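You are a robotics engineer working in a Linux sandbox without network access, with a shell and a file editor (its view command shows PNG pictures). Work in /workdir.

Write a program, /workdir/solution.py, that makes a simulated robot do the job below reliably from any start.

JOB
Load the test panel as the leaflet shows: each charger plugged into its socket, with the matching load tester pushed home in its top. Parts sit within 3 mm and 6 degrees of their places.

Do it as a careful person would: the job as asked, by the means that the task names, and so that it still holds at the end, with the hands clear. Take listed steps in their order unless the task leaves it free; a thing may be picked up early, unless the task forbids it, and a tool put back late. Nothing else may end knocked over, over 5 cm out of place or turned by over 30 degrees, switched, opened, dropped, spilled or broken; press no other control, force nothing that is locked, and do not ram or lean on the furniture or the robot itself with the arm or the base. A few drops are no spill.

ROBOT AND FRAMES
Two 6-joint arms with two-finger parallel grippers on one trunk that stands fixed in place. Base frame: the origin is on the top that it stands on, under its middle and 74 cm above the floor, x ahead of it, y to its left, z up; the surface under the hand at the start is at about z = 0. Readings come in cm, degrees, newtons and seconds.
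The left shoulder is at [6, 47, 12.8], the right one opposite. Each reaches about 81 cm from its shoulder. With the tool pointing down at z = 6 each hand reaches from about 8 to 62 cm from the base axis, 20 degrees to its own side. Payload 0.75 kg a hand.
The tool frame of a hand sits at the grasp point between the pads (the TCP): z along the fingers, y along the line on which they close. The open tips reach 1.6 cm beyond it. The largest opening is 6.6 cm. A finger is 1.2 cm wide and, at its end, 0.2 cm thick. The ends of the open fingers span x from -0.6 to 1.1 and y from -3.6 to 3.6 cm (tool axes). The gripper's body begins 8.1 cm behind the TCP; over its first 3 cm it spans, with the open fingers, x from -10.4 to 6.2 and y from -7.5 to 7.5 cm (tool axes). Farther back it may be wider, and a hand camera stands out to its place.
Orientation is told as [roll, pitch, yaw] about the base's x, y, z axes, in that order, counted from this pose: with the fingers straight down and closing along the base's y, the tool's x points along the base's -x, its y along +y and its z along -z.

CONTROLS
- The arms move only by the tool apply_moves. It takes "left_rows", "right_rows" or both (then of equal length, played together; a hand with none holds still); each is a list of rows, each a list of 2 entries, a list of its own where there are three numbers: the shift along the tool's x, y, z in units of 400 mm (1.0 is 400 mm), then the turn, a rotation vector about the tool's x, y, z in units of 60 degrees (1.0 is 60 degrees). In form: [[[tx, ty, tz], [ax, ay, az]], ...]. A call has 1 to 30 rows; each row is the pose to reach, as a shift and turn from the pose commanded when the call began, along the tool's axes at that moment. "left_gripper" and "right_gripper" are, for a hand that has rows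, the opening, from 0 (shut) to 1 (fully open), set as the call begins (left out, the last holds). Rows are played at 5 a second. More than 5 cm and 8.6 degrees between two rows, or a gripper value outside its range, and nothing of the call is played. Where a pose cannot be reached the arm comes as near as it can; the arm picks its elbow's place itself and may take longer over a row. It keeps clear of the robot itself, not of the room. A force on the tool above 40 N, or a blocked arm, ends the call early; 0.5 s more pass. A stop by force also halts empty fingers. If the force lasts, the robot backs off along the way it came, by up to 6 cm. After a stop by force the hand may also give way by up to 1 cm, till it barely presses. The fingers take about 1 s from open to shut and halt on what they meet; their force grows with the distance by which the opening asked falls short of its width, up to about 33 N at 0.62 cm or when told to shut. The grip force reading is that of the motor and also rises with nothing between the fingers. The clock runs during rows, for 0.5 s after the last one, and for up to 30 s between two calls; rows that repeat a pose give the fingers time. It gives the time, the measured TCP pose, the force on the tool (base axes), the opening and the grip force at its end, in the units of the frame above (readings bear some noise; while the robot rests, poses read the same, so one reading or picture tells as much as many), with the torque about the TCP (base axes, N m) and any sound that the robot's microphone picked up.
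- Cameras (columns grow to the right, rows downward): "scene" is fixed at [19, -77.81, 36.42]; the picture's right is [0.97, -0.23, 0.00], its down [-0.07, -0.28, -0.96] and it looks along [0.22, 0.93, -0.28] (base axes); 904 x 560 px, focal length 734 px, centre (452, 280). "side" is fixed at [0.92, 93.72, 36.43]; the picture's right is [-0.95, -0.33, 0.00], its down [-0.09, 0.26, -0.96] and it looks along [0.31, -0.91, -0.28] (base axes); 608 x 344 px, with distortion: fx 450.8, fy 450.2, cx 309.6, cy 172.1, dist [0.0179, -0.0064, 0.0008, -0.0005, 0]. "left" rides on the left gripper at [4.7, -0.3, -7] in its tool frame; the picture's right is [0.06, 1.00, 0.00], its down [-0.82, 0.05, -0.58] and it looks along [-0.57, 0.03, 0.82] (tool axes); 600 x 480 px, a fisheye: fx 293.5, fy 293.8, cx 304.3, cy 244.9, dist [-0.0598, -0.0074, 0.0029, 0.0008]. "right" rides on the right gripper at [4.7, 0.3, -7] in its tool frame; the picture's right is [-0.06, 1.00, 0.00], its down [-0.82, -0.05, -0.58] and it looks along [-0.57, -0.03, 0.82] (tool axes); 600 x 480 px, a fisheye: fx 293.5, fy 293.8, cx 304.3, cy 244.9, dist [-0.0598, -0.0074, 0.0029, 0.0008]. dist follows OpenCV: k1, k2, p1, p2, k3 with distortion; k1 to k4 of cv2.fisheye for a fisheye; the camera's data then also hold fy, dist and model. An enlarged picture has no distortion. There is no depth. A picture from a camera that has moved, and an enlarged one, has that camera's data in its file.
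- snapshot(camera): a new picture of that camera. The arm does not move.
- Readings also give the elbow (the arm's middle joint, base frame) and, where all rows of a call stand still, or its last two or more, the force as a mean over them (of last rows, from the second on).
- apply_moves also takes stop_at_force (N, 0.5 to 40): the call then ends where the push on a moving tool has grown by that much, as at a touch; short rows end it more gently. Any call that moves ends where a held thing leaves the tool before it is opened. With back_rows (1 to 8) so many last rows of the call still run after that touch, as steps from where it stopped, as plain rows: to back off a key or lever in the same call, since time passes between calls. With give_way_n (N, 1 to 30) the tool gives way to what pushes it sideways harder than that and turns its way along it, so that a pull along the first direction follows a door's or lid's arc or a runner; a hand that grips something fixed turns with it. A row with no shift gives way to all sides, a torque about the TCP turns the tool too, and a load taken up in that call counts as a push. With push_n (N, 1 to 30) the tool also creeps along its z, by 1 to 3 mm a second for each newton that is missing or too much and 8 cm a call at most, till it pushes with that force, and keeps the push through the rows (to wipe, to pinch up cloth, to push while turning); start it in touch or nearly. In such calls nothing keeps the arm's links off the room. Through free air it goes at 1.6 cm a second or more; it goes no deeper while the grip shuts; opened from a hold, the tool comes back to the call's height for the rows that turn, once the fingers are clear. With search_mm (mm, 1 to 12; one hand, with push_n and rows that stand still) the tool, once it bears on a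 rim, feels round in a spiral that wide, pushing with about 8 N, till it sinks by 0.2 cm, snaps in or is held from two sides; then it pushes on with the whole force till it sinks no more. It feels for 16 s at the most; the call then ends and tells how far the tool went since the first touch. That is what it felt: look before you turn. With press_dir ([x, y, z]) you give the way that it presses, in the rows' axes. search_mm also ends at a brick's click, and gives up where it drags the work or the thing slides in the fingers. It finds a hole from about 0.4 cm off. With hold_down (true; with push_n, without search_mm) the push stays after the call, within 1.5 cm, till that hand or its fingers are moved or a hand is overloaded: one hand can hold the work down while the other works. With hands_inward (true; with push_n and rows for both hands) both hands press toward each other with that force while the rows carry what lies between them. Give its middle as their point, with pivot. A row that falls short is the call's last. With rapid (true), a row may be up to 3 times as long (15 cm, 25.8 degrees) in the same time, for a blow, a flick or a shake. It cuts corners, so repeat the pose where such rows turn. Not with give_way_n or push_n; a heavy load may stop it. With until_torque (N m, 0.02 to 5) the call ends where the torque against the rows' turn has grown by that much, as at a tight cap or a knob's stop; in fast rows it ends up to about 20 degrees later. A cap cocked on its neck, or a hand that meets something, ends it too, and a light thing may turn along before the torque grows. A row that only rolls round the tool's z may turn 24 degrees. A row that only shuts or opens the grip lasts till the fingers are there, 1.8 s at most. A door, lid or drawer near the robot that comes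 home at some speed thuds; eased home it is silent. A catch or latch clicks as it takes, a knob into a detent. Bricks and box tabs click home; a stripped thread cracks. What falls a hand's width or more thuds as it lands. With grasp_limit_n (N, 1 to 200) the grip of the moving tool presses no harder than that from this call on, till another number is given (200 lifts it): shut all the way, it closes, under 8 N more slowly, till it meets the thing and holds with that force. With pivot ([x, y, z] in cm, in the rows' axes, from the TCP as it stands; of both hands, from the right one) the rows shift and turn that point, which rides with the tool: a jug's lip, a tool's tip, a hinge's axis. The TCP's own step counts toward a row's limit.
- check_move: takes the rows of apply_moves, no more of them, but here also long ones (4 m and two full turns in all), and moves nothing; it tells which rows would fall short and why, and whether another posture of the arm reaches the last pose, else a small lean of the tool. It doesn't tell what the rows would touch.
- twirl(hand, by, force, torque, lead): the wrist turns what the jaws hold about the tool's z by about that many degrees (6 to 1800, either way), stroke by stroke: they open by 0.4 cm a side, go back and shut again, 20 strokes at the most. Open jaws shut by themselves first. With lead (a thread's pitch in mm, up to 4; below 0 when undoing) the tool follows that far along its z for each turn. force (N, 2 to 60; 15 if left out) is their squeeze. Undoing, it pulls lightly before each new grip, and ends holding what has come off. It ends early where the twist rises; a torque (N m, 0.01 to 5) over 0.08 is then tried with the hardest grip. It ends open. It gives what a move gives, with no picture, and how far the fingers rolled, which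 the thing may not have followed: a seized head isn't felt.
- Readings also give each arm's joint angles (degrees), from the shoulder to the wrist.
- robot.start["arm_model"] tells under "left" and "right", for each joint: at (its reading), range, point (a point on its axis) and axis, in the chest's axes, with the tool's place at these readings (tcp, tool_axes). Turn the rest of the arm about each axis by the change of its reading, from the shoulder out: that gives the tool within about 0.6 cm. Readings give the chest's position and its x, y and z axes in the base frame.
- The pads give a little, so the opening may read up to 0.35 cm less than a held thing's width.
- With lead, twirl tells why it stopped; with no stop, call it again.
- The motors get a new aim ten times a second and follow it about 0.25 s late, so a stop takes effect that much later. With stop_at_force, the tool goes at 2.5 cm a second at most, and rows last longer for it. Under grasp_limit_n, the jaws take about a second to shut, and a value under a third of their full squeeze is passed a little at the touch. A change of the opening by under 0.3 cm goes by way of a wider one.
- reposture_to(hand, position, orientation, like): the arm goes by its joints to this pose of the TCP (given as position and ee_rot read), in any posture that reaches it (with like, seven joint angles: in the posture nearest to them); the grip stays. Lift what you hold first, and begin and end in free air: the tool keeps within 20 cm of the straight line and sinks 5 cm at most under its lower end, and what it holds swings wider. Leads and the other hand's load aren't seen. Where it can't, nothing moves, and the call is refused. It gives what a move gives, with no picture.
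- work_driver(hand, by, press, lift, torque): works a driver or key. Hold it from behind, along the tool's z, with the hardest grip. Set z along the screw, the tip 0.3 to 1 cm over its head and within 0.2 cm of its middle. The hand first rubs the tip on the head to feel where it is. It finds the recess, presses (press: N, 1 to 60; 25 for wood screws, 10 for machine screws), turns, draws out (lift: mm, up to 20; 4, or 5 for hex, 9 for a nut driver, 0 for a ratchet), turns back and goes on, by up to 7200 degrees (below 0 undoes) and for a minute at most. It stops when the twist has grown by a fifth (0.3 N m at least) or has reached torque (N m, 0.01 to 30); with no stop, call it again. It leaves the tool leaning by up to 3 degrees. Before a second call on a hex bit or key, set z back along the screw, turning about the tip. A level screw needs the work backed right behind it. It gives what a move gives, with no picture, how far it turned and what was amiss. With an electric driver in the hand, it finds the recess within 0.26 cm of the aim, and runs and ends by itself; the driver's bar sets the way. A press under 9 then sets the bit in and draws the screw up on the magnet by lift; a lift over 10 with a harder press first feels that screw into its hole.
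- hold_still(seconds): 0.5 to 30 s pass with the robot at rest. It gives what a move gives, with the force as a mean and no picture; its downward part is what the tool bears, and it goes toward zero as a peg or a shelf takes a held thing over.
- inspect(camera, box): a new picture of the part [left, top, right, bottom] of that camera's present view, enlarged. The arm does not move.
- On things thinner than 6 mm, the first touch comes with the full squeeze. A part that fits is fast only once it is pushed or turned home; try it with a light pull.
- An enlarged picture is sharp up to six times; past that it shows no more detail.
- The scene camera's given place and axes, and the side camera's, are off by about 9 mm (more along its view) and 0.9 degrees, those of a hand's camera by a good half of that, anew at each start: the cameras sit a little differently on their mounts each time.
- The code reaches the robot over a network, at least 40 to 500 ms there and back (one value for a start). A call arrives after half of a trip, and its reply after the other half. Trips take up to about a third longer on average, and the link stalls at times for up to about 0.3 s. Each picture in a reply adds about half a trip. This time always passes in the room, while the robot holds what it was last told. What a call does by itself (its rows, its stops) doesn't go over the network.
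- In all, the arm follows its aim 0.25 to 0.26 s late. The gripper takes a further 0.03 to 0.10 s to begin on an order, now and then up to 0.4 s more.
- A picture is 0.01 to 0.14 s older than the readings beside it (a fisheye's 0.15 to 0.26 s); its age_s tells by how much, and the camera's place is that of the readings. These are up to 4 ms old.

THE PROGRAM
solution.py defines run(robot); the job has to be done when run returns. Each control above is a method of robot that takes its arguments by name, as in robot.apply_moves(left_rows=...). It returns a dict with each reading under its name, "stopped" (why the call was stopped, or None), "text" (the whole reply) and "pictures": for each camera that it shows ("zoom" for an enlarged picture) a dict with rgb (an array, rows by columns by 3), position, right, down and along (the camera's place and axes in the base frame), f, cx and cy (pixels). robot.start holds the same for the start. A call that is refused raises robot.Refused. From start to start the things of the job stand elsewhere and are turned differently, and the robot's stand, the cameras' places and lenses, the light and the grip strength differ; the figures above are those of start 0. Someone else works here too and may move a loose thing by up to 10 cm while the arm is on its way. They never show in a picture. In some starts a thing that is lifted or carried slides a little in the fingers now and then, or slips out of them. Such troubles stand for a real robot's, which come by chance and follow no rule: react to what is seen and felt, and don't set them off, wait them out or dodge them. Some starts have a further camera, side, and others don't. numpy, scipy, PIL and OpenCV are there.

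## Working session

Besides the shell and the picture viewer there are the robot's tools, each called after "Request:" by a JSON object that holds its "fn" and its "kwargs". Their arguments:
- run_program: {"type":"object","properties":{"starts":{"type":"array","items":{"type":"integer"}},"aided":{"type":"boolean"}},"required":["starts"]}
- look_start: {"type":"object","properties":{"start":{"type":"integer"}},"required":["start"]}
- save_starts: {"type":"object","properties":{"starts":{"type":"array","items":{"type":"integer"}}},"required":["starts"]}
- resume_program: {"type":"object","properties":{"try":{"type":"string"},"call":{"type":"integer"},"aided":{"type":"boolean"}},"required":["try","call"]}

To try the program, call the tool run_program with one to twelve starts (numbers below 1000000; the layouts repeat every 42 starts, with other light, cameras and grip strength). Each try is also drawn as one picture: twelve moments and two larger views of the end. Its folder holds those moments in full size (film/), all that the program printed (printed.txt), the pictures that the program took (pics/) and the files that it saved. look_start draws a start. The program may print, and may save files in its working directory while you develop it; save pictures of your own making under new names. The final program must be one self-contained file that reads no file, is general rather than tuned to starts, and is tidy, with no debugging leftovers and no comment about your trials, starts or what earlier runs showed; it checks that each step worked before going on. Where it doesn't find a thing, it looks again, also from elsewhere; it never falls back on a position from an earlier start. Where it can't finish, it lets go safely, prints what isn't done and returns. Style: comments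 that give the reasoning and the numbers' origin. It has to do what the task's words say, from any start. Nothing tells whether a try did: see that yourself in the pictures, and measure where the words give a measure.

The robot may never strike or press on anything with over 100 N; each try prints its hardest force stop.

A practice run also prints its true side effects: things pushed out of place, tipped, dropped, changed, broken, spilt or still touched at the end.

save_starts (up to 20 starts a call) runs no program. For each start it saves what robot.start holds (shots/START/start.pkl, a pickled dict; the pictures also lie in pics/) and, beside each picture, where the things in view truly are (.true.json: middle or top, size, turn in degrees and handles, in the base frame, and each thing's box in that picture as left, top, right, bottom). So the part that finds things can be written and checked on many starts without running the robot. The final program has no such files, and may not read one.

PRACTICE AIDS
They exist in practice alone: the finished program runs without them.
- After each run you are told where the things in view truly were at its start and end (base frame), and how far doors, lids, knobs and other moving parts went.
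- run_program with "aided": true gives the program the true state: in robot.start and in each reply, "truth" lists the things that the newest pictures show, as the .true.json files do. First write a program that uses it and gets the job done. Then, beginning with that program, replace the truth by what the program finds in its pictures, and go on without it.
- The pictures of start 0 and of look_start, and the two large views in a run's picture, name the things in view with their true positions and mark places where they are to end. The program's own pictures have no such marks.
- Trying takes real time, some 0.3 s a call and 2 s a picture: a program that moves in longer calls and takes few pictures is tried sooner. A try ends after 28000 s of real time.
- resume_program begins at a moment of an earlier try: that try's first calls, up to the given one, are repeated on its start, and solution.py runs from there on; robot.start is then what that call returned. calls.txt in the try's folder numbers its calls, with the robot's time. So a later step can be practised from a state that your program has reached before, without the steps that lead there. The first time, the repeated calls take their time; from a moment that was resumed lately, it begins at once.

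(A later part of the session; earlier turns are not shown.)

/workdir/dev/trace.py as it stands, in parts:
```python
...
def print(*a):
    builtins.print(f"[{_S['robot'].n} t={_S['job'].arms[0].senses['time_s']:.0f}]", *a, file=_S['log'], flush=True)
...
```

Request:
{"fn": "run_program", "kwargs": {"starts": [156648,512515,646413,340193]}}

```text
start 156648: the program ran to its end; ended at 876 s after 439 calls; force stops 0; side effects: none; picture: runs/053_start156648/film.png
truly, at the start (base frame, cm): white fast charger middle [33.5, 11.3, 2.7], turned -180.0 degrees; yellow load tester middle [30.6, -35.8, 3.8], turned -90.0 degrees; black fast charger middle [42.7, 30.1, 1.4], turned 11.0 degrees; red load tester middle [30.6, -25.2, 3.8], turned -90.0 degrees; green fast charger middle [29.4, 41.3, 1.4], turned 126.0 degrees; blue load tester middle [30.6, -30.5, 3.8], turned -90.0 degrees; green fast charger middle [37.4, -5.5, 1.4], turned -78.0 degrees; blue load tester middle [23.4, -30.5, 3.8], turned -90.0 degrees; white fast charger middle [11.9, 24.3, 1.4], turned 155.0 degrees; yellow load tester middle [23.4, -35.8, 3.8], turned -90.0 degrees; black fast charger middle [35.9, 2.3, 1.4], turned 2.0 degrees; red load tester middle [23.4, -25.2, 3.8], turned -90.0 degrees; leaflet middle [53.8, -2.5, 13.3], turned -89.0 degrees
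truly, at the end (base frame, cm): white fast charger middle [27.5, 4.0, 6.6], turned 90.0 degrees; yellow load tester middle [27.5, 4.0, 12.2], turned 90.0 degrees; black fast charger middle [27.5, -4.0, 6.6], turned 90.0 degrees; red load tester middle [18.5, -12.0, 12.2], turned -90.0 degrees; green fast charger middle [27.5, -12.0, 6.6], turned 90.0 degrees; blue load tester middle [27.5, -12.0, 12.2], turned -90.0 degrees; green fast charger middle [18.5, 4.0, 6.6], turned 90.0 degrees; blue load tester middle [18.5, 4.0, 12.2], turned -90.0 degrees; white fast charger middle [18.5, -4.0, 6.6], turned 90.0 degrees; yellow load tester middle [18.5, -3.9, 12.2], turned 90.0 degrees; black fast charger middle [18.5, -12.0, 6.6], turned 90.0 degrees; red load tester middle [27.5, -4.0, 12.2], turned -90.0 degrees
The panel is loaded.

start 512515: the program ran to its end; ended at 948 s after 519 calls; force stops 0; side effects: none; picture: runs/053_start512515/film.png
truly, at the start (base frame, cm): white fast charger middle [32.1, 47.3, 1.4], turned 135.0 degrees; yellow load tester middle [40.6, -25.8, 3.8], turned -90.0 degrees; black fast charger middle [49.1, 28.7, 1.4], turned -103.0 degrees; red load tester middle [40.6, -15.2, 3.8], turned -90.0 degrees; green fast charger middle [48.4, 7.8, 1.4], turned -169.0 degrees; blue load tester middle [40.6, -20.5, 3.8], turned -90.0 degrees; green fast charger middle [49.4, 17.9, 1.4], turned -2.0 degrees; blue load tester middle [33.4, -20.5, 3.8], turned -90.0 degrees; white fast charger middle [14.5, 32.5, 1.4], turned -89.0 degrees; yellow load tester middle [33.4, -25.8, 3.8], turned -90.0 degrees; black fast charger middle [56.5, 42.7, 1.4], turned -13.0 degrees; red load tester middle [33.4, -15.2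, 3.8], turned -90.0 degrees; leaflet middle [65.9, 14.8, 13.3], turned -86.0 degrees
truly, at the end (base frame, cm): white fast charger middle [37.5, 14.0, 6.6], turned 90.0 degrees; yellow load tester middle [37.5, 14.1, 12.2], turned -91.0 degrees; black fast charger middle [37.5, 6.0, 6.6], turned 90.0 degrees; red load tester middle [37.5, 6.0, 12.2], turned -90.0 degrees; green fast charger middle [37.5, -2.0, 6.6], turned 90.0 degrees; blue load tester middle [37.5, -2.0, 12.2], turned -91.0 degrees; green fast charger middle [28.5, 14.0, 6.6], turned 90.0 degrees; blue load tester middle [28.5, 14.1, 12.2], turned -90.0 degrees; white fast charger middle [28.5, 6.0, 6.6], turned 90.0 degrees; yellow load tester middle [28.5, 6.1, 12.2], turned -91.0 degrees; black fast charger middle [28.5, -2.0, 6.6], turned 90.0 degrees; red load tester middle [28.5, -1.9, 12.2], turned -90.0 degrees
Setback: the red tester is not home yet
The panel is loaded.

start 646413: the program ran to its end; ended at 897 s after 456 calls; force stops 0; side effects: none; picture: runs/053_start646413/film.png
truly, at the start (base frame, cm): white fast charger middle [45.9, 15.9, 1.4], turned 141.0 degrees; yellow load tester middle [40.6, -25.8, 3.8], turned -90.0 degrees; black fast charger middle [46.6, 8.0, 1.4], turned 87.0 degrees; red load tester middle [40.6, -15.2, 3.8], turned -90.0 degrees; green fast charger middle [50.1, -2.2, 1.4], turned 79.0 degrees; blue load tester middle [40.6, -20.5, 3.8], turned -90.0 degrees; green fast charger middle [13.8, 22.0, 1.4], turned -177.0 degrees; blue load tester middle [33.4, -20.5, 3.8], turned -90.0 degrees; white fast charger middle [50.7, 38.2, 1.4], turned -101.0 degrees; yellow load tester middle [33.4, -25.8, 3.8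], turned -90.0 degrees; black fast charger middle [24.4, 28.1, 1.4], turned 34.0 degrees; red load tester middle [33.4, -15.2, 3.8], turned -90.0 degrees; leaflet middle [66.9, 8.5, 13.3], turned -89.0 degrees
truly, at the end (base frame, cm): white fast charger middle [37.5, 14.0, 6.6], turned 90.0 degrees; yellow load tester middle [37.5, 14.1, 12.2], turned -91.0 degrees; black fast charger middle [28.5, -2.0, 6.6], turned 90.0 degrees; red load tester middle [28.5, -2.0, 12.2], turned -90.0 degrees; green fast charger middle [28.5, 14.0, 6.6], turned 90.0 degrees; blue load tester middle [37.5, -2.0, 12.2], turned -90.0 degrees; green fast charger middle [37.5, -2.0, 6.6], turned 90.0 degrees; blue load tester middle [28.5, 14.0, 12.2], turned -90.0 degrees; white fast charger middle [28.5, 6.0, 6.6], turned 90.0 degrees; yellow load tester middle [28.5, 6.0, 12.2], turned -90.0 degrees; black fast charger middle [37.5, 6.0, 6.6], turned 90.0 degrees; red load tester middle [37.5, 6.1, 12.2], turned -90.0 degrees
The panel is loaded.

start 340193: the program ran to its end; ended at 900 s after 486 calls; force stops 0; side effects: none; picture: runs/053_start340193/film.png
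truly, at the start (base frame, cm): white fast charger middle [38.4, 28.9, 1.4], turned 139.0 degrees; yellow load tester middle [25.6, -35.8, 3.8], turned -90.0 degrees; black fast charger middle [33.5, -3.9, 1.4], turned -108.0 degrees; red load tester middle [25.6, -25.2, 3.8], turned -90.0 degrees; green fast charger middle [34.1, 10.6, 1.4], turned 119.0 degrees; blue load tester middle [25.6, -30.5, 3.8], turned -90.0 degrees; green fast charger middle [2.4, 11.7, 1.4], turned -60.0 degrees; blue load tester middle [18.4, -30.5, 3.8], turned -90.0 degrees; white fast charger middle [11.1, 17.6, 1.4], turned 8.0 degrees; yellow load tester middle [18.4, -35.8, 3.8], turned -90.0 degrees; black fast charger middle [31.0, 39.3, 1.4], turned 0.0 degrees; red load tester middle [18.4, -25.2, 3.8], turned -90.0 degrees; leaflet middle [50.0, -4.7, 13.3], turned -90.0 degrees
truly, at the end (base frame, cm): white fast charger middle [22.5, 4.0, 6.6], turned -90.0 degrees; yellow load tester middle [22.5, 4.1, 12.2], turned 90.0 degrees; black fast charger middle [13.5, -11.9, 6.6], turned 90.0 degrees; red load tester middle [22.5, -4.0, 12.2], turned -90.0 degrees; green fast charger middle [22.5, -12.0, 6.6], turned 90.0 degrees; blue load tester middle [22.5, -11.9, 12.2], turned 90.0 degrees; green fast charger middle [13.5, 4.0, 6.6], turned -90.0 degrees; blue load tester middle [13.5, 4.1, 12.2], turned 90.0 degrees; white fast charger middle [13.5, -3.9, 6.6], turned -90.0 degrees; yellow load tester middle [13.5, -3.8, 12.2], turned 90.0 degrees; black fast charger middle [22.5, -4.0, 6.6], turned 90.0 degrees; red load tester middle [13.5, -11.8, 12.2], turned -90.0 degrees
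Setback: the yellow tester is not home yet
The panel is loaded.
```

Request:
{"fn": "run_program", "kwargs": {"starts": [524870,749194,141203,790701]}}

```text
start 524870: the program ran to its end; ended at 995 s after 527 calls; force stops 0; side effects: none; picture: runs/054_start524870/film.png
truly, at the start (base frame, cm): white fast charger middle [42.3, 5.2, 1.4], turned 140.0 degrees; yellow load tester middle [35.6, -30.8, 3.8], turned -90.0 degrees; black fast charger middle [47.4, 36.5, 1.4], turned 65.0 degrees; red load tester middle [35.6, -20.2, 3.8], turned -90.0 degrees; green fast charger middle [43.0, -10.0, 1.6], turned -2.0 degrees; blue load tester middle [35.6, -25.5, 3.8], turned -90.0 degrees; green fast charger middle [37.1, 15.8, 3.4], turned -27.0 degrees; blue load tester middle [28.4, -25.5, 3.8], turned -90.0 degrees; white fast charger middle [17.4, 31.6, 1.4], turned 22.0 degrees; yellow load tester middle [28.4, -30.8, 3.8], turned -90.0 degrees; black fast charger middle [43.1, 18.2, 1.4], turned 90.0 degrees; red load tester middle [28.4, -20.2, 3.8], turned -90.0 degrees; leaflet middle [60.6, 4.6, 13.3], turned -86.0 degrees
truly, at the end (base frame, cm): white fast charger middle [23.5, 1.0, 6.6], turned 90.0 degrees; yellow load tester middle [23.5, 1.0, 12.2], turned 90.0 degrees; black fast charger middle [32.5, 1.0, 6.6], turned 90.0 degrees; red load tester middle [32.5, 1.0, 12.2], turned -90.0 degrees; green fast charger middle [23.5, 9.0, 6.6], turned 90.0 degrees; blue load tester middle [32.5, -7.0, 12.2], turned -90.0 degrees; green fast charger middle [32.5, -7.0, 6.6], turned 90.0 degrees; blue load tester middle [23.5, 9.0, 12.2], turned -90.0 degrees; white fast charger middle [32.5, 9.0, 6.6],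 turned 90.0 degrees; yellow load tester middle [32.5, 9.1, 12.2], turned 90.0 degrees; black fast charger middle [23.5, -7.0, 6.6], turned 90.0 degrees; red load tester middle [23.6, -7.0, 12.2], turned 89.0 degrees
Setback: the green charger is not home yet
Setback: the green charger is not home yet
Setback: the left arm was stopped: stopped in row 9 (left hand): the held thing left the tool; the commanded pose is now the measured one
The panel is loaded.

start 749194: the program ran to its end; ended at 1053 s after 511 calls; force stops 0; side effects: none; picture: runs/054_start749194/film.png
truly, at the start (base frame, cm): white fast charger middle [20.5, 47.2, 1.4], turned 176.0 degrees; yellow load tester middle [40.6, -20.8, 3.8], turned -90.0 degrees; black fast charger middle [48.0, 23.8, 1.4], turned -40.0 degrees; red load tester middle [40.6, -10.2, 3.8], turned -90.0 degrees; green fast charger middle [28.6, 53.7, 1.4], turned 113.0 degrees; blue load tester middle [40.6, -15.5, 3.8], turned -90.0 degrees; green fast charger middle [23.7, 38.6, 1.4], turned 119.0 degrees; blue load tester middle [33.4, -15.5, 3.8], turned -90.0 degrees; white fast charger middle [21.8, 28.4, 1.4], turned -72.0 degrees; yellow load tester middle [33.4, -20.8, 3.8], turned -90.0 degrees; black fast charger middle [51.0, 41.1, 1.4], turned 50.0 degrees; red load tester middle [33.4, -10.2, 3.8], turned -90.0 degrees; leaflet middle [67.2, 10.5, 13.3], turned -91.0 degrees
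truly, at the end (base frame, cm): white fast charger middle [28.5, 11.0, 6.6], turned 90.0 degrees; yellow load tester middle [37.5, 19.1, 12.2], turned -91.0 degrees; black fast charger middle [28.5, 3.0, 6.6], turned 90.0 degrees; red load tester middle [28.5, 3.0, 12.2], turned -90.0 degrees; green fast charger middle [37.5, 3.0, 6.6], turned 90.0 degrees; blue load tester middle [37.6, 2.9, 12.2], turned -90.0 degrees; green fast charger middle [28.5, 19.0, 6.6], turned 90.0 degrees; blue load tester middle [28.6, 18.9, 12.2], turned -90.0 degrees; white fast charger middle [37.5, 19.0, 6.6], turned 90.0 degrees; yellow load tester middle [28.5, 11.0, 12.2], turned 90.0 degrees; black fast charger middle [37.5, 11.0, 6.6], turned 90.0 degrees; red load tester middle [37.5, 10.9, 12.2], turned -90.0 degrees
Setback: the left arm was stopped: stopped in row 9 (left hand): the held thing left the tool; the commanded pose is now the measured one
Setback: the blue tester is not home yet
The panel is loaded.

start 141203: the program ran to its end; ended at 878 s after 469 calls; force stops 0; side effects: none; picture: runs/054_start141203/film.png
truly, at the start (base frame, cm): white fast charger middle [20.0, 11.7, 3.0], turned 0.0 degrees; yellow load tester middle [30.6, -35.8, 3.8], turned -90.0 degrees; black fast charger middle [39.9, 5.2, 1.4], turned -134.0 degrees; red load tester middle [30.6, -25.2, 3.8], turned -90.0 degrees; green fast charger middle [36.9, 16.7, 1.4], turned -156.0 degrees; blue load tester middle [30.6, -30.5, 3.8], turned -90.0 degrees; green fast charger middle [8.4, 23.1, 1.4], turned -142.0 degrees; blue load tester middle [23.4, -30.5, 3.8], turned -90.0 degrees; white fast charger middle [39.8, 22.8, 1.4], turned 80.0 degrees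; yellow load tester middle [23.4, -35.8, 3.8], turned -90.0 degrees; black fast charger middle [37.2, 32.0, 1.4], turned -180.0 degrees; red load tester middle [23.4, -25.2, 3.8], turned -90.0 degrees; leaflet middle [56.8, 6.9, 13.3], turned -90.0 degrees
truly, at the end (base frame, cm): white fast charger middle [27.5, 4.0, 6.6], turned 90.0 degrees; yellow load tester middle [27.5, 4.0, 12.2], turned 90.0 degrees; black fast charger middle [18.5, -12.0, 6.6], turned 90.0 degrees; red load tester middle [27.5, -4.0, 12.2], turned -91.0 degrees; green fast charger middle [18.5, 4.0, 6.6], turned 90.0 degrees; blue load tester middle [27.5, -12.0, 12.2], turned 90.0 degrees; green fast charger middle [27.5, -12.0, 6.6], turned 90.0 degrees; blue load tester middle [18.5, 4.0, 12.2], turned 90.0 degrees; white fast charger middle [18.5, -4.0, 6.6], turned 90.0 degrees; yellow load tester middle [18.5, -3.9, 12.2], turned 90.0 degrees; black fast charger middle [27.5, -4.0, 6.6], turned 90.0 degrees; red load tester middle [18.5, -11.9, 12.2], turned 90.0 degrees
The panel is loaded.

start 790701: the program ran to its end; ended at 812 s after 438 calls; force stops 0; side effects: none; picture: runs/054_start790701/film.png
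truly, at the start (base frame, cm): white fast charger middle [9.8, 12.8, 1.4], turned -96.0 degrees; yellow load tester middle [25.6, -35.8, 3.8], turned -90.0 degrees; black fast charger middle [35.2, 17.0, 1.4], turned -10.0 degrees; red load tester middle [25.6, -25.2, 3.8], turned -90.0 degrees; green fast charger middle [33.6, 25.9, 1.4], turned -89.0 degrees; blue load tester middle [25.6, -30.5, 3.8], turned -90.0 degrees; green fast charger middle [34.1, -0.9, 1.4], turned -68.0 degrees; blue load tester middle [18.4, -30.5, 3.8], turned -90.0 degrees; white fast charger middle [30.5, 39.7, 1.4], turned 175.0 degrees; yellow load tester middle [18.4, -35.8, 3.8], turned -90.0 degrees; black fast charger middle [12.9, 33.5, 2.2], turned -80.0 degrees; red load tester middle [18.4, -25.2, 3.8], turned -90.0 degrees
truly, at the end (base frame, cm): white fast charger middle [13.5, -4.0, 6.6], turned -90.0 degrees; yellow load tester middle [22.5, 4.0, 12.2], turned 90.0 degrees; black fast charger middle [22.5, -4.0, 6.6], turned 90.0 degrees; red load tester middle [22.5, -4.0, 12.2], turned -90.0 degrees; green fast charger middle [13.5, 4.0, 6.6], turned -90.0 degrees; blue load tester middle [22.5, -11.9, 12.2], turned 90.0 degrees; green fast charger middle [22.5, -12.0, 6.6], turned 90.0 degrees; blue load tester middle [13.5, 4.1, 12.2], turned 90.0 degrees; white fast charger middle [22.5, 4.0, 6.6], turned -90.0 degrees; yellow load tester middle [13.5, -3.9, 12.2], turned 90.0 degrees; black fast charger middle [13.5, -12.0, 6.6], turned 90.0 degrees; red load tester middle [13.5, -11.9, 12.2], turned 90.0 degrees
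The panel is loaded.
```

```bash
cd /workdir; python3 -c "
import random; random.seed(11)
done={s%42 for s in (156648,512515,646413,340193,524870,749194,141203,790701)}
first=[0,2,7,17,21,36,34,1]
rest=first+[w for w in range(42) if w not in done and w not in first]
print(sorted(done)); n=[42*random.randrange(20,23000)+w for w in rest]
for i in range(0,len(n),4): print(n[i:i+4],rest[i:i+4])" | tee dev/plan.txt
```

```text
[9, 30, 31, 33, 35, 38, 40, 41]
[623406, 771206, 641683, 622667] [0, 2, 7, 17]
[699741, 809250, 262198, 254941] [21, 36, 34, 1]
[705351, 655582, 867683, 845802] [3, 4, 5, 6]
[257048, 130378, 615437, 418374] [8, 10, 11, 12]
[195985, 125636, 742197, 955180] [13, 14, 15, 16]
[873996, 58483, 820322, 546064] [18, 19, 20, 22]
[624269, 900798, 848005, 895508] [23, 24, 25, 26]
[217587, 858424, 21491, 728018] [27, 28, 29, 32]
[87775, 82821] [37, 39]
```

Request:
{"fn": "run_program", "kwargs": {"starts": [623406,771206,641683,622667]}}

```text
start 623406: the program ran to its end; ended at 836 s after 423 calls; force stops 0; side effects: none; picture: runs/055_start623406/film.png
truly, at the start (base frame, cm): white fast charger middle [22.2, 26.7, 1.4], turned -155.0 degrees; yellow load tester middle [40.6, -30.8, 3.8], turned -90.0 degrees; black fast charger middle [50.6, 12.4, 1.4], turned 94.0 degrees; red load tester middle [40.6, -20.2, 3.8], turned -90.0 degrees; green fast charger middle [50.8, 32.0, 1.4], turned -20.0 degrees; blue load tester middle [40.6, -25.5, 3.8], turned -90.0 degrees; green fast charger middle [40.3, 48.0, 1.4], turned 68.0 degrees; blue load tester middle [33.4, -25.5, 3.8], turned -90.0 degrees; white fast charger middle [22.1, 40.2, 1.4], turned -31.0 degrees; yellow load tester middle [33.4, -30.8, 3.8],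 turned -90.0 degrees; black fast charger middle [43.7, 16.0, 3.3], turned 179.0 degrees; red load tester middle [33.4, -20.2, 3.8], turned -90.0 degrees; leaflet middle [66.6, 1.6, 13.3], turned -89.0 degrees
truly, at the end (base frame, cm): white fast charger middle [37.5, 9.0, 6.6], turned 90.0 degrees; yellow load tester middle [37.5, 9.1, 12.2], turned -91.0 degrees; black fast charger middle [28.5, -7.0, 6.6], turned 90.0 degrees; red load tester middle [28.5, -6.9, 12.2], turned -91.0 degrees; green fast charger middle [37.5, -7.0, 6.6], turned 90.0 degrees; blue load tester middle [28.5, 9.1, 12.2], turned -91.0 degrees; green fast charger middle [28.5, 9.0, 6.6], turned 90.0 degrees; blue load tester middle [37.5, -6.9, 12.2], turned 90.0 degrees; white fast charger middle [28.5, 1.0, 6.6], turned 90.0 degrees; yellow load tester middle [28.5, 1.0, 12.2], turned -91.0 degrees; black fast charger middle [37.5, 1.0, 6.6], turned -90.0 degrees; red load tester middle [37.5, 1.1, 12.2], turned 89.0 degrees
The panel is loaded.

start 771206: the program ran to its end; ended at 935 s after 507 calls; force stops 0; side effects: none; picture: runs/055_start771206/film.png
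truly, at the start (base frame, cm): white fast charger middle [17.7, 21.3, 1.4], turned -171.0 degrees; yellow load tester middle [35.6, -40.8, 3.8], turned -90.0 degrees; black fast charger middle [15.9, 35.3, 1.4], turned -57.0 degrees; red load tester middle [35.6, -30.2, 3.8], turned -90.0 degrees; green fast charger middle [44.5, -11.3, 1.4], turned -86.0 degrees; blue load tester middle [35.6, -35.5, 3.8], turned -90.0 degrees; green fast charger middle [10.9, 5.9, 1.4], turned -128.0 degrees; blue load tester middle [28.4, -35.5, 3.8], turned -90.0 degrees; white fast charger middle [30.0, 6.3, 4.2], turned -32.0 degrees; yellow load tester middle [28.4, -40.8, 3.8], turned -90.0 degrees; black fast charger middle [43.8, 24.8, 1.4], turned 77.0 degrees; red load tester middle [28.4, -30.2, 3.8], turned -90.0 degrees; leaflet middle [58.2, -2.4, 13.3], turned -88.0 degrees
truly, at the end (base frame, cm): white fast charger middle [23.5, -9.0, 6.6], turned 90.0 degrees; yellow load tester middle [32.5, -1.0, 12.2], turned 90.0 degrees; black fast charger middle [32.5, -9.0, 6.6], turned 90.0 degrees; red load tester middle [32.6, -9.0, 12.2], turned -90.0 degrees; green fast charger middle [32.5, -17.0, 6.6], turned -90.0 degrees; blue load tester middle [32.6, -17.0, 12.2], turned 90.0 degrees; green fast charger middle [23.5, -1.0, 6.6], turned -90.0 degrees; blue load tester middle [23.5, -1.0, 12.2], turned 90.0 degrees; white fast charger middle [32.5, -1.0, 6.6], turned -90.0 degrees; yellow load tester middle [23.6, -8.9, 12.2], turned 90.0 degrees; black fast charger middle [23.5, -17.0, 6.6], turned 90.0 degrees; red load tester middle [23.5, -16.9, 12.2], turned 90.0 degrees
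Setback: the green charger is not home yet
Setback: the black charger is no longer where it was
Setback: the black charger is not home yet
Setback: the black charger is not where it was
The panel is loaded.

start 641683: the program ran to its end; ended at 1046 s after 494 calls; force stops 0; side effects: none; picture: runs/055_start641683/film.png
truly, at the start (base frame, cm): white fast charger middle [35.5, 50.8, 1.4], turned 88.0 degrees; yellow load tester middle [30.6, -25.8, 3.8], turned -90.0 degrees; black fast charger middle [5.8, 15.2, 1.4], turned -128.0 degrees; red load tester middle [30.6, -15.2, 3.8], turned -90.0 degrees; green fast charger middle [4.6, 29.3, 1.4], turned -39.0 degrees; blue load tester middle [30.6, -20.5, 3.8], turned -90.0 degrees; green fast charger middle [37.6, 22.6, 1.4], turned 161.0 degrees; blue load tester middle [23.4, -20.5, 3.8], turned -90.0 degrees; white fast charger middle [23.4, 39.7, 4.2], turned -90.0 degrees; yellow load tester middle [23.4, -25.8, 3.8], turned -90.0 degrees; black fast charger middle [48.1, 33.9, 1.4], turned 77.0 degrees; red load tester middle [23.4, -15.2, 3.8], turned -90.0 degrees; leaflet middle [53.2, 1.9, 13.3], turned -89.0 degrees
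truly, at the end (base frame, cm): white fast charger middle [18.5, 6.0, 6.6], turned 90.0 degrees; yellow load tester middle [27.5, 14.0, 12.2], turned -90.0 degrees; black fast charger middle [27.5, 6.0, 6.6], turned 90.0 degrees; red load tester middle [27.5, 5.9, 12.2], turned -90.0 degrees; green fast charger middle [18.5, 14.0, 6.6], turned 90.0 degrees; blue load tester middle [27.5, -2.0, 12.2], turned 90.0 degrees; green fast charger middle [27.5, -2.0, 6.6], turned 90.0 degrees; blue load tester middle [18.5, 13.9, 12.2], turned -90.0 degrees; white fast charger middle [27.5, 14.0, 6.6], turned -90.0 degrees; yellow load tester middle [18.5, 5.9, 12.2], turned -90.0 degrees; black fast charger middle [18.5, -2.0, 6.6], turned 90.0 degrees; red load tester middle [18.5, -2.0, 12.2], turned -91.0 degrees
Setback: the black charger is no longer where it was
Setback: the black charger is not where it was
Setback: the left arm was stopped: stopped in row 9 (left hand): the held thing left the tool; the commanded pose is now the measured one
Setback: the yellow tester is not home yet
The panel is loaded.

start 622667: the program ran to its end; ended at 885 s after 465 calls; force stops 0; side effects: none; picture: runs/055_start622667/film.png
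truly, at the start (base frame, cm): white fast charger middle [37.2, 51.7, 1.4], turned 8.0 degrees; yellow load tester middle [40.6, -25.8, 3.8], turned -90.0 degrees; black fast charger middle [53.9, 43.2, 1.4], turned -25.0 degrees; red load tester middle [40.6, -15.2, 3.8], turned -90.0 degrees; green fast charger middle [18.2, 21.8, 1.4], turned 69.0 degrees; blue load tester middle [40.6, -20.5, 3.8], turned -90.0 degrees; green fast charger middle [16.2, 27.6, 1.4], turned -123.0 degrees; blue load tester middle [33.4, -20.5, 3.8], turned -90.0 degrees; white fast charger middle [50.1, 24.4, 1.4], turned 39.0 degrees; yellow load tester middle [33.4, -25.8, 3.8], turned -90.0 degrees; black fast charger middle [27.1, 25.7, 1.4], turned 1.0 degrees; red load tester middle [33.4, -15.2, 3.8], turned -90.0 degrees; leaflet middle [66.4, 6.3, 13.3], turned -91.0 degrees
truly, at the end (base frame, cm): white fast charger middle [37.5, 14.0, 6.6], turned 90.0 degrees; yellow load tester middle [37.5, 14.2, 12.2], turned -90.0 degrees; black fast charger middle [37.5, 6.0, 6.6], turned 90.0 degrees; red load tester middle [37.5, 6.2, 12.2], turned -90.0 degrees; green fast charger middle [37.5, -2.0, 6.6], turned 90.0 degrees; blue load tester middle [37.5, -1.9, 12.2], turned -90.0 degrees; green fast charger middle [28.5, 14.0, 6.6], turned 90.0 degrees; blue load tester middle [28.5, 14.1, 12.2], turned -90.0 degrees; white fast charger middle [28.5, 6.0, 6.6], turned 90.0 degrees; yellow load tester middle [28.5, 6.1, 12.2], turned -90.0 degrees; black fast charger middle [28.5, -2.0, 6.6], turned 90.0 degrees; red load tester middle [28.5, -2.0, 12.2], turned 89.0 degrees
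Setback: the black charger is not home yet
The panel is loaded.
```

Request:
{"fn": "run_program", "kwargs": {"starts": [699741,809250,262198,254941]}}

```text
start 699741: the program ran to its end; ended at 740 s after 417 calls; force stops 0; side effects: none; picture: runs/056_start699741/film.png
truly, at the start (base frame, cm): white fast charger middle [49.9, 35.0, 1.4], turned 139.0 degrees; yellow load tester middle [35.6, -30.8, 3.8], turned -90.0 degrees; black fast charger middle [12.6, 33.9, 1.4], turned 64.0 degrees; red load tester middle [35.6, -20.2, 3.8], turned -90.0 degrees; green fast charger middle [32.8, 45.2, 1.4], turned -144.0 degrees; blue load tester middle [35.6, -25.5, 3.8], turned -90.0 degrees; green fast charger middle [32.3, 16.4, 4.2], turned 148.0 degrees; blue load tester middle [28.4, -25.5, 3.8], turned -90.0 degrees; white fast charger middle [49.6, 19.8, 1.4], turned -129.0 degrees; yellow load tester middle [28.4, -30.8, 3.8], turned -90.0 degrees; black fast charger middle [45.6, 27.1, 1.4], turned -142.0 degrees; red load tester middle [28.4, -20.2, 3.8], turned -90.0 degrees; leaflet middle [57.8, -8.8, 13.3], turned -82.0 degrees
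truly, at the end (base frame, cm): white fast charger middle [32.5, 9.0, 6.6], turned 90.0 degrees; yellow load tester middle [23.5, 1.0, 12.2], turned 90.0 degrees; black fast charger middle [23.5, -7.0, 6.6], turned -90.0 degrees; red load tester middle [32.5, 1.0, 12.2], turned -90.0 degrees; green fast charger middle [23.5, 9.0, 6.6], turned 90.0 degrees; blue load tester middle [32.5, -7.0, 12.2], turned -90.0 degrees; green fast charger middle [32.5, -7.0, 6.6], turned 90.0 degrees; blue load tester middle [23.5, 9.1, 12.2], turned -90.0 degrees; white fast charger middle [23.5, 1.0, 6.6], turned 90.0 degrees; yellow load tester middle [32.5, 9.0, 12.2], turned 90.0 degrees; black fast charger middle [32.5, 1.0, 6.6], turned 90.0 degrees; red load tester middle [23.5, -7.0, 12.2], turned 89.0 degrees
Setback: the green charger is not home yet
The panel is loaded.

start 809250: the program ran to its end; ended at 1057 s after 529 calls; force stops 0; side effects: none; picture: runs/056_start809250/film.png
truly, at the start (base frame, cm): white fast charger middle [41.7, 30.5, 1.4], turned 11.0 degrees; yellow load tester middle [25.6, -35.8, 3.8], turned -90.0 degrees; black fast charger middle [33.5, 12.1, 1.4], turned 26.0 degrees; red load tester middle [25.6, -25.2, 3.8], turned -90.0 degrees; green fast charger middle [9.2, 17.4, 1.4], turned 164.0 degrees; blue load tester middle [25.6, -30.5, 3.8], turned -90.0 degrees; green fast charger middle [33.2, -3.0, 1.4], turned -144.0 degrees; blue load tester middle [18.4, -30.5, 3.8], turned -90.0 degrees; white fast charger middle [8.5, 28.5, 1.4], turned 20.0 degrees; yellow load tester middle [18.4, -35.8, 3.8], turned -90.0 degrees; black fast charger middle [4.3, 12.0, 1.4], turned 8.0 degrees; red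 load tester middle [18.4, -25.2, 3.8], turned -90.0 degrees; leaflet middle [49.6, -1.0, 13.3], turned -93.0 degrees
truly, at the end (base frame, cm): white fast charger middle [13.5, -4.0, 6.6], turned -90.0 degrees; yellow load tester middle [22.5, 4.0, 12.2], turned 90.0 degrees; black fast charger middle [22.5, -4.0, 6.6], turned 90.0 degrees; red load tester middle [13.5, -11.9, 12.2], turned 90.0 degrees; green fast charger middle [22.5, -12.0, 6.6], turned -90.0 degrees; blue load tester middle [22.5, -12.0, 12.2], turned -91.0 degrees; green fast charger middle [13.5, 4.0, 6.6], turned -90.0 degrees; blue load tester middle [13.5, 4.0, 12.2], turned -90.0 degrees; white fast charger middle [22.5, 4.0, 6.6], turned 90.0 degrees; yellow load tester middle [13.5, -3.9, 12.2], turned 89.0 degrees; black fast charger middle [13.5, -12.0, 6.6], turned 90.0 degrees; red load tester middle [22.5, -4.0, 12.2], turned -90.0 degrees
Setback: the yellow tester is not home yet
The panel is loaded.

start 262198: the program ran to its end; ended at 980 s after 482 calls; force stops 0; side effects: none; picture: runs/056_start262198/film.png
truly, at the start (base frame, cm): white fast charger middle [32.2, 42.1, 1.4], turned 87.0 degrees; yellow load tester middle [35.6, -35.8, 3.8], turned -90.0 degrees; black fast charger middle [51.8, 23.9, 1.4], turned -167.0 degrees; red load tester middle [35.6, -25.2, 3.8], turned -90.0 degrees; green fast charger middle [13.1, 13.0, 1.4], turned 155.0 degrees; blue load tester middle [35.6, -30.5, 3.8], turned -90.0 degrees; green fast charger middle [16.0, 33.4, 1.4], turned -64.0 degrees; blue load tester middle [28.4, -30.5, 3.8], turned -90.0 degrees; white fast charger middle [42.2, 5.7, 1.4], turned 118.0 degrees; yellow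 load tester middle [28.4, -35.8, 3.8], turned -90.0 degrees; black fast charger middle [42.8, 16.2, 1.4], turned 2.0 degrees; red load tester middle [28.4, -25.2, 3.8], turned -90.0 degrees; leaflet middle [59.9, -8.1, 13.3], turned -96.0 degrees
truly, at the end (base frame, cm): white fast charger middle [32.5, 4.0, 6.6], turned 90.0 degrees; yellow load tester middle [32.4, 4.0, 12.2], turned 90.0 degrees; black fast charger middle [32.5, -4.0, 6.6], turned 90.0 degrees; red load tester middle [23.5, -12.0, 12.2], turned 90.0 degrees; green fast charger middle [23.5, 4.0, 6.6], turned -90.0 degrees; blue load tester middle [32.5, -12.0, 12.2], turned -90.0 degrees; green fast charger middle [32.5, -12.0, 6.6], turned 90.0 degrees; blue load tester middle [23.5, 4.1, 12.2], turned 90.0 degrees; white fast charger middle [23.5, -4.0, 6.6], turned 90.0 degrees; yellow load tester middle [23.5, -4.0, 12.2], turned 90.0 degrees; black fast charger middle [23.5, -12.0, 6.6], turned 90.0 degrees; red load tester middle [32.5, -4.0, 12.2], turned 90.0 degrees
Setback: the left arm was stopped: row 2 (row 2: the arm would meet the robot's body; short by 0.6 cm and 0.0 degrees)
Setback: the left arm was stopped: stopped in row 10 (left hand): the held thing left the tool; the commanded pose is now the measured one
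The panel is loaded.

start 254941: the program ran to its end; ended at 1187 s after 509 calls; force stops 0; side effects: none; picture: runs/056_start254941/film.png
truly, at the start (base frame, cm): white fast charger middle [21.3, 12.4, 1.4], turned 95.0 degrees; yellow load tester middle [40.6, -35.8, 3.8], turned -90.0 degrees; black fast charger middle [47.9, 23.8, 1.4], turned 153.0 degrees; red load tester middle [40.6, -25.2, 3.8], turned -90.0 degrees; green fast charger middle [14.0, 20.4, 1.4], turned 74.0 degrees; blue load tester middle [40.6, -30.5, 3.8], turned -90.0 degrees; green fast charger middle [48.5, -7.0, 1.4], turned -91.0 degrees; blue load tester middle [33.4, -30.5, 3.8], turned -90.0 degrees; white fast charger middle [37.2, 11.7, 3.0], turned 0.0 degrees; yellow load tester middle [33.4, -35.8, 3.8], turned -90.0 degrees; black fast charger middle [54.2, 33.7, 1.4], turned 61.0 degrees; red load tester middle [33.4, -25.2, 3.8], turned -90.0 degrees; leaflet middle [65.2, -0.1, 13.3], turned -93.0 degrees
truly, at the end (base frame, cm): white fast charger middle [28.5, -4.0, 6.6], turned -90.0 degrees; yellow load tester middle [28.5, -4.0, 12.2], turned 90.0 degrees; black fast charger middle [37.5, -4.0, 6.6], turned 90.0 degrees; red load tester middle [28.6, -12.0, 12.2], turned 90.0 degrees; green fast charger middle [28.5, 4.0, 6.6], turned 90.0 degrees; blue load tester middle [28.5, 4.0, 12.2], turned 89.0 degrees; green fast charger middle [37.5, -12.0, 6.6], turned 90.0 degrees; blue load tester middle [37.6, -12.0, 12.2], turned 90.0 degrees; white fast charger middle [37.5, 4.0, 6.6], turned 90.0 degrees; yellow load tester middle [37.5, 4.0, 12.2], turned 90.0 degrees; black fast charger middle [28.5, -12.0, 6.6], turned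 90.0 degrees; red load tester middle [37.5, -4.0, 12.2], turned 90.0 degrees
Setback: the black charger is no longer where it was
Setback: the black charger is not where it was
Setback: the black charger is not home yet
Setback: the red tester is not home yet
The panel is loaded.
```

Request:
{"fn": "run_program", "kwargs": {"starts": [705351,655582,867683,845802]}}

```text
start 705351: the program ran to its end; ended at 1138 s after 511 calls; force stops 0; side effects: none; picture: runs/057_start705351/film.png
truly, at the start (base frame, cm): white fast charger middle [18.5, 27.9, 1.4], turned -165.0 degrees; yellow load tester middle [40.6, -30.8, 3.8], turned -90.0 degrees; black fast charger middle [60.1, 23.8, 1.4], turned -44.0 degrees; red load tester middle [40.6, -20.2, 3.8], turned -90.0 degrees; green fast charger middle [57.1, 36.9, 1.4], turned -78.0 degrees; blue load tester middle [40.6, -25.5, 3.8], turned -90.0 degrees; green fast charger middle [43.3, 45.4, 1.4], turned 93.0 degrees; blue load tester middle [33.4, -25.5, 3.8], turned -90.0 degrees; white fast charger middle [26.8, 32.2, 2.2], turned 122.0 degrees; yellow load tester middle [33.4, -30.8, 3.8], turned -90.0 degrees; black fast charger middle [48.7, 10.6, 1.4], turned 86.0 degrees; red load tester middle [33.4, -20.2, 3.8], turned -90.0 degrees; leaflet middle [65.5, -6.6, 13.3], turned -91.0 degrees
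truly, at the end (base frame, cm): white fast charger middle [28.5, 1.0, 6.6], turned 90.0 degrees; yellow load tester middle [37.5, 9.0, 12.2], turned -90.0 degrees; black fast charger middle [37.5, 1.0, 6.6], turned 90.0 degrees; red load tester middle [37.5, 1.1, 12.2], turned -90.0 degrees; green fast charger middle [37.5, -7.0, 6.6], turned 90.0 degrees; blue load tester middle [28.5, 9.0, 12.2], turned -90.0 degrees; green fast charger middle [28.5, 9.0, 6.6], turned 90.0 degrees; blue load tester middle [37.5, -7.1, 12.2], turned 90.0 degrees; white fast charger middle [37.5, 9.0, 6.6], turned 90.0 degrees; yellow load tester middle [28.5, 1.0, 12.2], turned -90.0 degrees; black fast charger middle [28.5, -7.0, 6.6], turned 90.0 degrees; red load tester middle [28.5, -6.9, 12.2], turned 89.0 degrees
Setback: the white charger is not home yet
Setback: the green charger is no longer where it was
Setback: the yellow tester is not home yet
The panel is loaded.

start 655582: the program ran to its end; ended at 1571 s after 679 calls; force stops 0; side effects: none; picture: runs/057_start655582/film.png
truly, at the start (base frame, cm): white fast charger middle [44.0, 34.8, 1.4], turned -162.0 degrees; yellow load tester middle [35.6, -25.8, 3.8], turned -90.0 degrees; black fast charger middle [31.2, 49.6, 1.4], turned -58.0 degrees; red load tester middle [35.6, -15.2, 3.8], turned -90.0 degrees; green fast charger middle [42.9, 10.6, 1.4], turned -11.0 degrees; blue load tester middle [35.6, -20.5, 3.8], turned -90.0 degrees; green fast charger middle [42.1, 49.3, 1.4], turned 2.0 degrees; blue load tester middle [28.4, -20.5, 3.8], turned -90.0 degrees; white fast charger middle [5.9, 25.8, 1.4], turned -163.0 degrees; yellow load tester middle [28.4, -25.8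, 3.8], turned -90.0 degrees; black fast charger middle [45.7, 19.9, 1.4], turned 59.0 degrees; red load tester middle [28.4, -15.2, 3.8], turned -90.0 degrees; leaflet middle [59.6, 12.4, 13.3], turned -90.0 degrees
truly, at the end (base frame, cm): white fast charger middle [32.5, 14.0, 6.6], turned 90.0 degrees; yellow load tester middle [35.6, -25.8, 3.8], turned -90.0 degrees; black fast charger middle [32.5, 6.0, 6.6], turned 90.0 degrees; red load tester middle [35.6, -15.2, 3.8], turned -90.0 degrees; green fast charger middle [23.5, 14.0, 6.6], turned 90.0 degrees; blue load tester middle [35.6, -20.5, 3.8], turned -90.0 degrees; green fast charger middle [32.5, -2.0, 6.6], turned 90.0 degrees; blue load tester middle [28.4, -20.5, 3.8], turned -90.0 degrees; white fast charger middle [24.3, 6.1, 6.4], turned -90.0 degrees; yellow load tester middle [28.4, -25.8, 3.8], turned -90.0 degrees; black fast charger middle [23.5, -2.0, 6.6], turned 90.0 degrees; red load tester middle [28.4, -15.2, 3.8], turned -90.0 degrees
Setback: a charger is missing
Setback: the white charger is not where it was
Setback: a charger is missing
Setback: a charger is missing
Setback: a charger is missing
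Setback: a charger is missing
Not done: the charger at socket 5
Not done: the tester at socket 1, 2, 3
Not done: the tester at socket 4, 5, 6

start 867683: the program ran to its end; ended at 938 s after 491 calls; force stops 0; side effects: none; picture: runs/057_start867683/film.png
truly, at the start (base frame, cm): white fast charger middle [15.2, 26.6, 1.4], turned -99.0 degrees; yellow load tester middle [35.6, -25.8, 3.8], turned -90.0 degrees; black fast charger middle [44.3, 10.5, 1.4], turned 114.0 degrees; red load tester middle [35.6, -15.2, 3.8], turned -90.0 degrees; green fast charger middle [44.0, 30.7, 1.4], turned 107.0 degrees; blue load tester middle [35.6, -20.5, 3.8], turned -90.0 degrees; green fast charger middle [26.7, 49.9, 1.4], turned -92.0 degrees; blue load tester middle [28.4, -20.5, 3.8], turned -90.0 degrees; white fast charger middle [7.9, 28.4, 1.4], turned -177.0 degrees; yellow load tester middle [28.4, -25.8, 3.8], turned -90.0 degrees; black fast charger middle [39.9, 47.5, 1.4], turned -161.0 degrees; red load tester middle [28.4, -15.2, 3.8], turned -90.0 degrees; leaflet middle [60.9, 2.8, 13.3], turned -90.0 degrees
truly, at the end (base frame, cm): white fast charger middle [32.5, 14.0, 6.6], turned 90.0 degrees; yellow load tester middle [32.5, 14.0, 12.2], turned -90.0 degrees; black fast charger middle [23.5, -2.0, 6.6], turned 90.0 degrees; red load tester middle [23.5, -2.0, 12.2], turned -91.0 degrees; green fast charger middle [32.5, -2.0, 6.6], turned -90.0 degrees; blue load tester middle [32.5, -2.1, 12.2], turned 90.0 degrees; green fast charger middle [23.5, 14.0, 6.6], turned 90.0 degrees; blue load tester middle [23.5, 14.2, 12.2], turned -90.0 degrees; white fast charger middle [23.5, 6.0, 6.6], turned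 90.0 degrees; yellow load tester middle [23.5, 6.1, 12.2], turned -90.0 degrees; black fast charger middle [32.5, 6.0, 6.6], turned 90.0 degrees; red load tester middle [32.5, 6.2, 12.2], turned 90.0 degrees
Setback: the yellow tester is not home yet
The panel is loaded.

start 845802: the program ran to its end; ended at 890 s after 384 calls; force stops 0; side effects: none; picture: runs/057_start845802/film.png
truly, at the start (base frame, cm): white fast charger middle [34.8, 33.7, 1.4], turned -134.0 degrees; yellow load tester middle [40.6, -45.8, 3.8], turned -90.0 degrees; black fast charger middle [46.5, 14.0, 1.4], turned 19.0 degrees; red load tester middle [40.6, -35.2, 3.8], turned -90.0 degrees; green fast charger middle [49.0, 4.9, 1.4], turned -89.0 degrees; blue load tester middle [40.6, -40.5, 3.8], turned -90.0 degrees; green fast charger middle [13.2, -6.6, 1.4], turned -30.0 degrees; blue load tester middle [33.4, -40.5, 3.8], turned -90.0 degrees; white fast charger middle [16.6, 18.6, 1.4], turned -36.0 degrees; yellow load tester middle [33.4, -45.8, 3.8], turned -90.0 degrees; black fast charger middle [25.2, 11.0, 1.4], turned -31.0 degrees; red load tester middle [33.4, -35.2, 3.8], turned -90.0 degrees
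truly, at the end (base frame, cm): white fast charger middle [37.5, -6.0, 6.6], turned 90.0 degrees; yellow load tester middle [37.5, -6.0, 12.2], turned 90.0 degrees; black fast charger middle [28.5, -22.0, 6.6], turned 90.0 degrees; red load tester middle [28.5, -21.9, 12.2], turned -90.0 degrees; green fast charger middle [28.5, -6.0, 6.6], turned 90.0 degrees; blue load tester middle [37.5, -22.0, 12.2], turned 90.0 degrees; green fast charger middle [37.5, -22.0, 6.6], turned 90.0 degrees; blue load tester middle [28.5, -6.0, 12.2], turned -90.0 degrees; white fast charger middle [28.5, -14.0, 6.6], turned 90.0 degrees; yellow load tester middle [28.5, -14.0, 12.2], turned 90.0 degrees; black fast charger middle [37.5, -14.0, 6.6], turned 90.0 degrees; red load tester middle [37.5, -14.0, 12.2], turned -90.0 degrees
The panel is loaded.
```

Request:
{"fn": "run_program", "kwargs": {"starts": [257048,130378,615437,418374]}}

```text
start 257048: the program ran to its end; ended at 866 s after 405 calls; force stops 0; side effects: none; picture: runs/058_start257048/film.png
truly, at the start (base frame, cm): white fast charger middle [13.8, 14.7, 1.4], turned 158.0 degrees; yellow load tester middle [40.6, -30.8, 3.8], turned -90.0 degrees; black fast charger middle [12.8, 31.7, 1.4], turned 65.0 degrees; red load tester middle [40.6, -20.2, 3.8], turned -90.0 degrees; green fast charger middle [51.3, -0.7, 1.4], turned -21.0 degrees; blue load tester middle [40.6, -25.5, 3.8], turned -90.0 degrees; green fast charger middle [50.2, 27.3, 1.4], turned 76.0 degrees; blue load tester middle [33.4, -25.5, 3.8], turned -90.0 degrees; white fast charger middle [50.4, 11.9, 1.4], turned 61.0 degrees; yellow load tester middle [33.4, -30.8, 3.8], turned -90.0 degrees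; black fast charger middle [21.3, 20.3, 1.4], turned -130.0 degrees; red load tester middle [33.4, -20.2, 3.8], turned -90.0 degrees; leaflet middle [66.8, 0.3, 13.3], turned -90.0 degrees
truly, at the end (base frame, cm): white fast charger middle [37.5, 9.0, 6.6], turned 90.0 degrees; yellow load tester middle [37.5, 9.1, 12.2], turned -90.0 degrees; black fast charger middle [37.5, 1.0, 6.6], turned 90.0 degrees; red load tester middle [28.5, -7.0, 12.2], turned 90.0 degrees; green fast charger middle [37.5, -7.0, 6.6], turned 90.0 degrees; blue load tester middle [28.5, 9.0, 12.2], turned -90.0 degrees; green fast charger middle [28.5, 9.0, 6.6], turned 90.0 degrees; blue load tester middle [37.5, -7.0, 12.2], turned 90.0 degrees; white fast charger middle [28.5, 1.0, 6.6], turned 90.0 degrees; yellow load tester middle [28.5, 1.0, 12.2], turned 90.0 degrees; black fast charger middle [28.5, -7.0, 6.6], turned 90.0 degrees; red load tester middle [37.5, 1.0, 12.2], turned 90.0 degrees
The panel is loaded.

start 130378: the program ran to its end; ended at 914 s after 442 calls; force stops 0; side effects: none; picture: runs/058_start130378/film.png
truly, at the start (base frame, cm): white fast charger middle [40.7, 8.0, 1.4], turned 101.0 degrees; yellow load tester middle [30.6, -40.8, 3.8], turned -90.0 degrees; black fast charger middle [12.3, 17.0, 1.4], turned -56.0 degrees; red load tester middle [30.6, -30.2, 3.8], turned -90.0 degrees; green fast charger middle [34.9, 4.4, 1.4], turned 35.0 degrees; blue load tester middle [30.6, -35.5, 3.8], turned -90.0 degrees; green fast charger middle [41.0, -9.0, 1.4], turned -6.0 degrees; blue load tester middle [23.4, -35.5, 3.8], turned -90.0 degrees; white fast charger middle [37.2, 18.1, 1.4], turned -27.0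 degrees; yellow load tester middle [23.4, -40.8, 3.8], turned -90.0 degrees; black fast charger middle [36.5, 37.0, 1.4], turned -136.0 degrees; red load tester middle [23.4, -30.2, 3.8], turned -90.0 degrees
truly, at the end (base frame, cm): white fast charger middle [18.5, -9.0, 6.6], turned 90.0 degrees; yellow load tester middle [27.5, -1.0, 12.2], turned 90.0 degrees; black fast charger middle [18.5, -17.0, 6.6], turned 90.0 degrees; red load tester middle [27.5, -8.9, 12.2], turned -90.0 degrees; green fast charger middle [18.5, -1.0, 6.6], turned 90.0 degrees; blue load tester middle [27.6, -16.9, 12.2], turned 90.0 degrees; green fast charger middle [27.5, -17.0, 6.6], turned 90.0 degrees; blue load tester middle [18.5, -1.0, 12.2], turned 90.0 degrees; white fast charger middle [27.5, -1.0, 6.6], turned 90.0 degrees; yellow load tester middle [18.5, -8.9, 12.2], turned 90.0 degrees; black fast charger middle [27.5, -9.0, 6.6], turned 90.0 degrees; red load tester middle [18.5, -16.9, 12.2], turned 90.0 degrees
The panel is loaded.

start 615437: the program ran to its end; ended at 884 s after 450 calls; force stops 0; side effects: none; picture: runs/058_start615437/film.png
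truly, at the start (base frame, cm): white fast charger middle [17.4, 28.0, 1.4], turned 133.0 degrees; yellow load tester middle [40.6, -35.8, 3.8], turned -90.0 degrees; black fast charger middle [49.0, 10.9, 1.4], turned -94.0 degrees; red load tester middle [40.6, -25.2, 3.8], turned -90.0 degrees; green fast charger middle [47.4, 1.1, 1.4], turned 18.0 degrees; blue load tester middle [40.6, -30.5, 3.8], turned -90.0 degrees; green fast charger middle [48.7, -8.5, 1.4], turned -143.0 degrees; blue load tester middle [33.4, -30.5, 3.8], turned -90.0 degrees; white fast charger middle [39.4, 11.0, 2.2], turned -117.0 degrees; yellow load tester middle [33.4, -35.8, 3.8], turned -90.0 degrees; black fast charger middle [29.8, 38.7, 1.4], turned 142.0 degrees; red load tester middle [33.4, -25.2, 3.8], turned -90.0 degrees; leaflet middle [64.4, -8.7, 13.3], turned -89.0 degrees
truly, at the end (base frame, cm): white fast charger middle [37.5, 4.0, 6.6], turned 90.0 degrees; yellow load tester middle [37.5, 4.0, 12.2], turned -90.0 degrees; black fast charger middle [28.5, -12.0, 6.6], turned 90.0 degrees; red load tester middle [28.5, -11.9, 12.2], turned 90.0 degrees; green fast charger middle [37.5, -12.0, 6.6], turned 90.0 degrees; blue load tester middle [28.5, 4.0, 12.2], turned -90.0 degrees; green fast charger middle [28.5, 4.0, 6.6], turned 90.0 degrees; blue load tester middle [37.5, -11.9, 12.2], turned 90.0 degrees; white fast charger middle [28.5, -4.0, 6.6], turned 90.0 degrees; yellow load tester middle [28.5, -3.9, 12.2], turned 90.0 degrees; black fast charger middle [37.5, -4.0, 6.6], turned 90.0 degrees; red load tester middle [37.5, -4.0, 12.2], turned 90.0 degrees
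Setback: the fingers did not close on the white charger as planned
The panel is loaded.

start 418374: the program ran to its end; ended at 978 s after 477 calls; force stops 0; side effects: none; picture: runs/058_start418374/film.png
truly, at the start (base frame, cm): white fast charger middle [45.5, 40.4, 1.4], turned -96.0 degrees; yellow load tester middle [35.6, -30.8, 3.8], turned -90.0 degrees; black fast charger middle [42.5, 13.1, 1.4], turned 1.0 degrees; red load tester middle [35.6, -20.2, 3.8], turned -90.0 degrees; green fast charger middle [17.3, 28.9, 1.4], turned -12.0 degrees; blue load tester middle [35.6, -25.5, 3.8], turned -90.0 degrees; green fast charger middle [41.8, 1.2, 1.4], turned 32.0 degrees; blue load tester middle [28.4, -25.5, 3.8], turned -90.0 degrees; white fast charger middle [42.9, 23.2, 1.4], turned -160.0 degrees; yellow load tester middle [28.4, -30.8, 3.8], turned -90.0 degrees; black fast charger middle [10.7, 8.2, 1.4], turned 151.0 degrees; red load tester middle [28.4, -20.2, 3.8], turned -90.0 degrees; leaflet middle [59.0, 9.7, 13.3], turned -87.0 degrees
truly, at the end (base frame, cm): white fast charger middle [32.5, 9.0, 6.6], turned 90.0 degrees; yellow load tester middle [23.5, 0.9, 12.2], turned 90.0 degrees; black fast charger middle [23.5, -7.0, 6.6], turned 90.0 degrees; red load tester middle [23.5, -6.9, 12.2], turned 89.0 degrees; green fast charger middle [32.5, -7.0, 6.6], turned 90.0 degrees; blue load tester middle [23.6, 8.9, 12.2], turned -90.0 degrees; green fast charger middle [23.5, 9.0, 6.6], turned 90.0 degrees; blue load tester middle [32.5, -6.9, 12.2], turned 90.0 degrees; white fast charger middle [23.5, 1.0, 6.6], turned 90.0 degrees; yellow load tester middle [32.5, 8.9, 12.2], turned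 90.0 degrees; black fast charger middle [32.5, 1.0, 6.6], turned 90.0 degrees; red load tester middle [32.5, 0.9, 12.2], turned 90.0 degrees
Setback: the green charger is not home yet
The panel is loaded.
```

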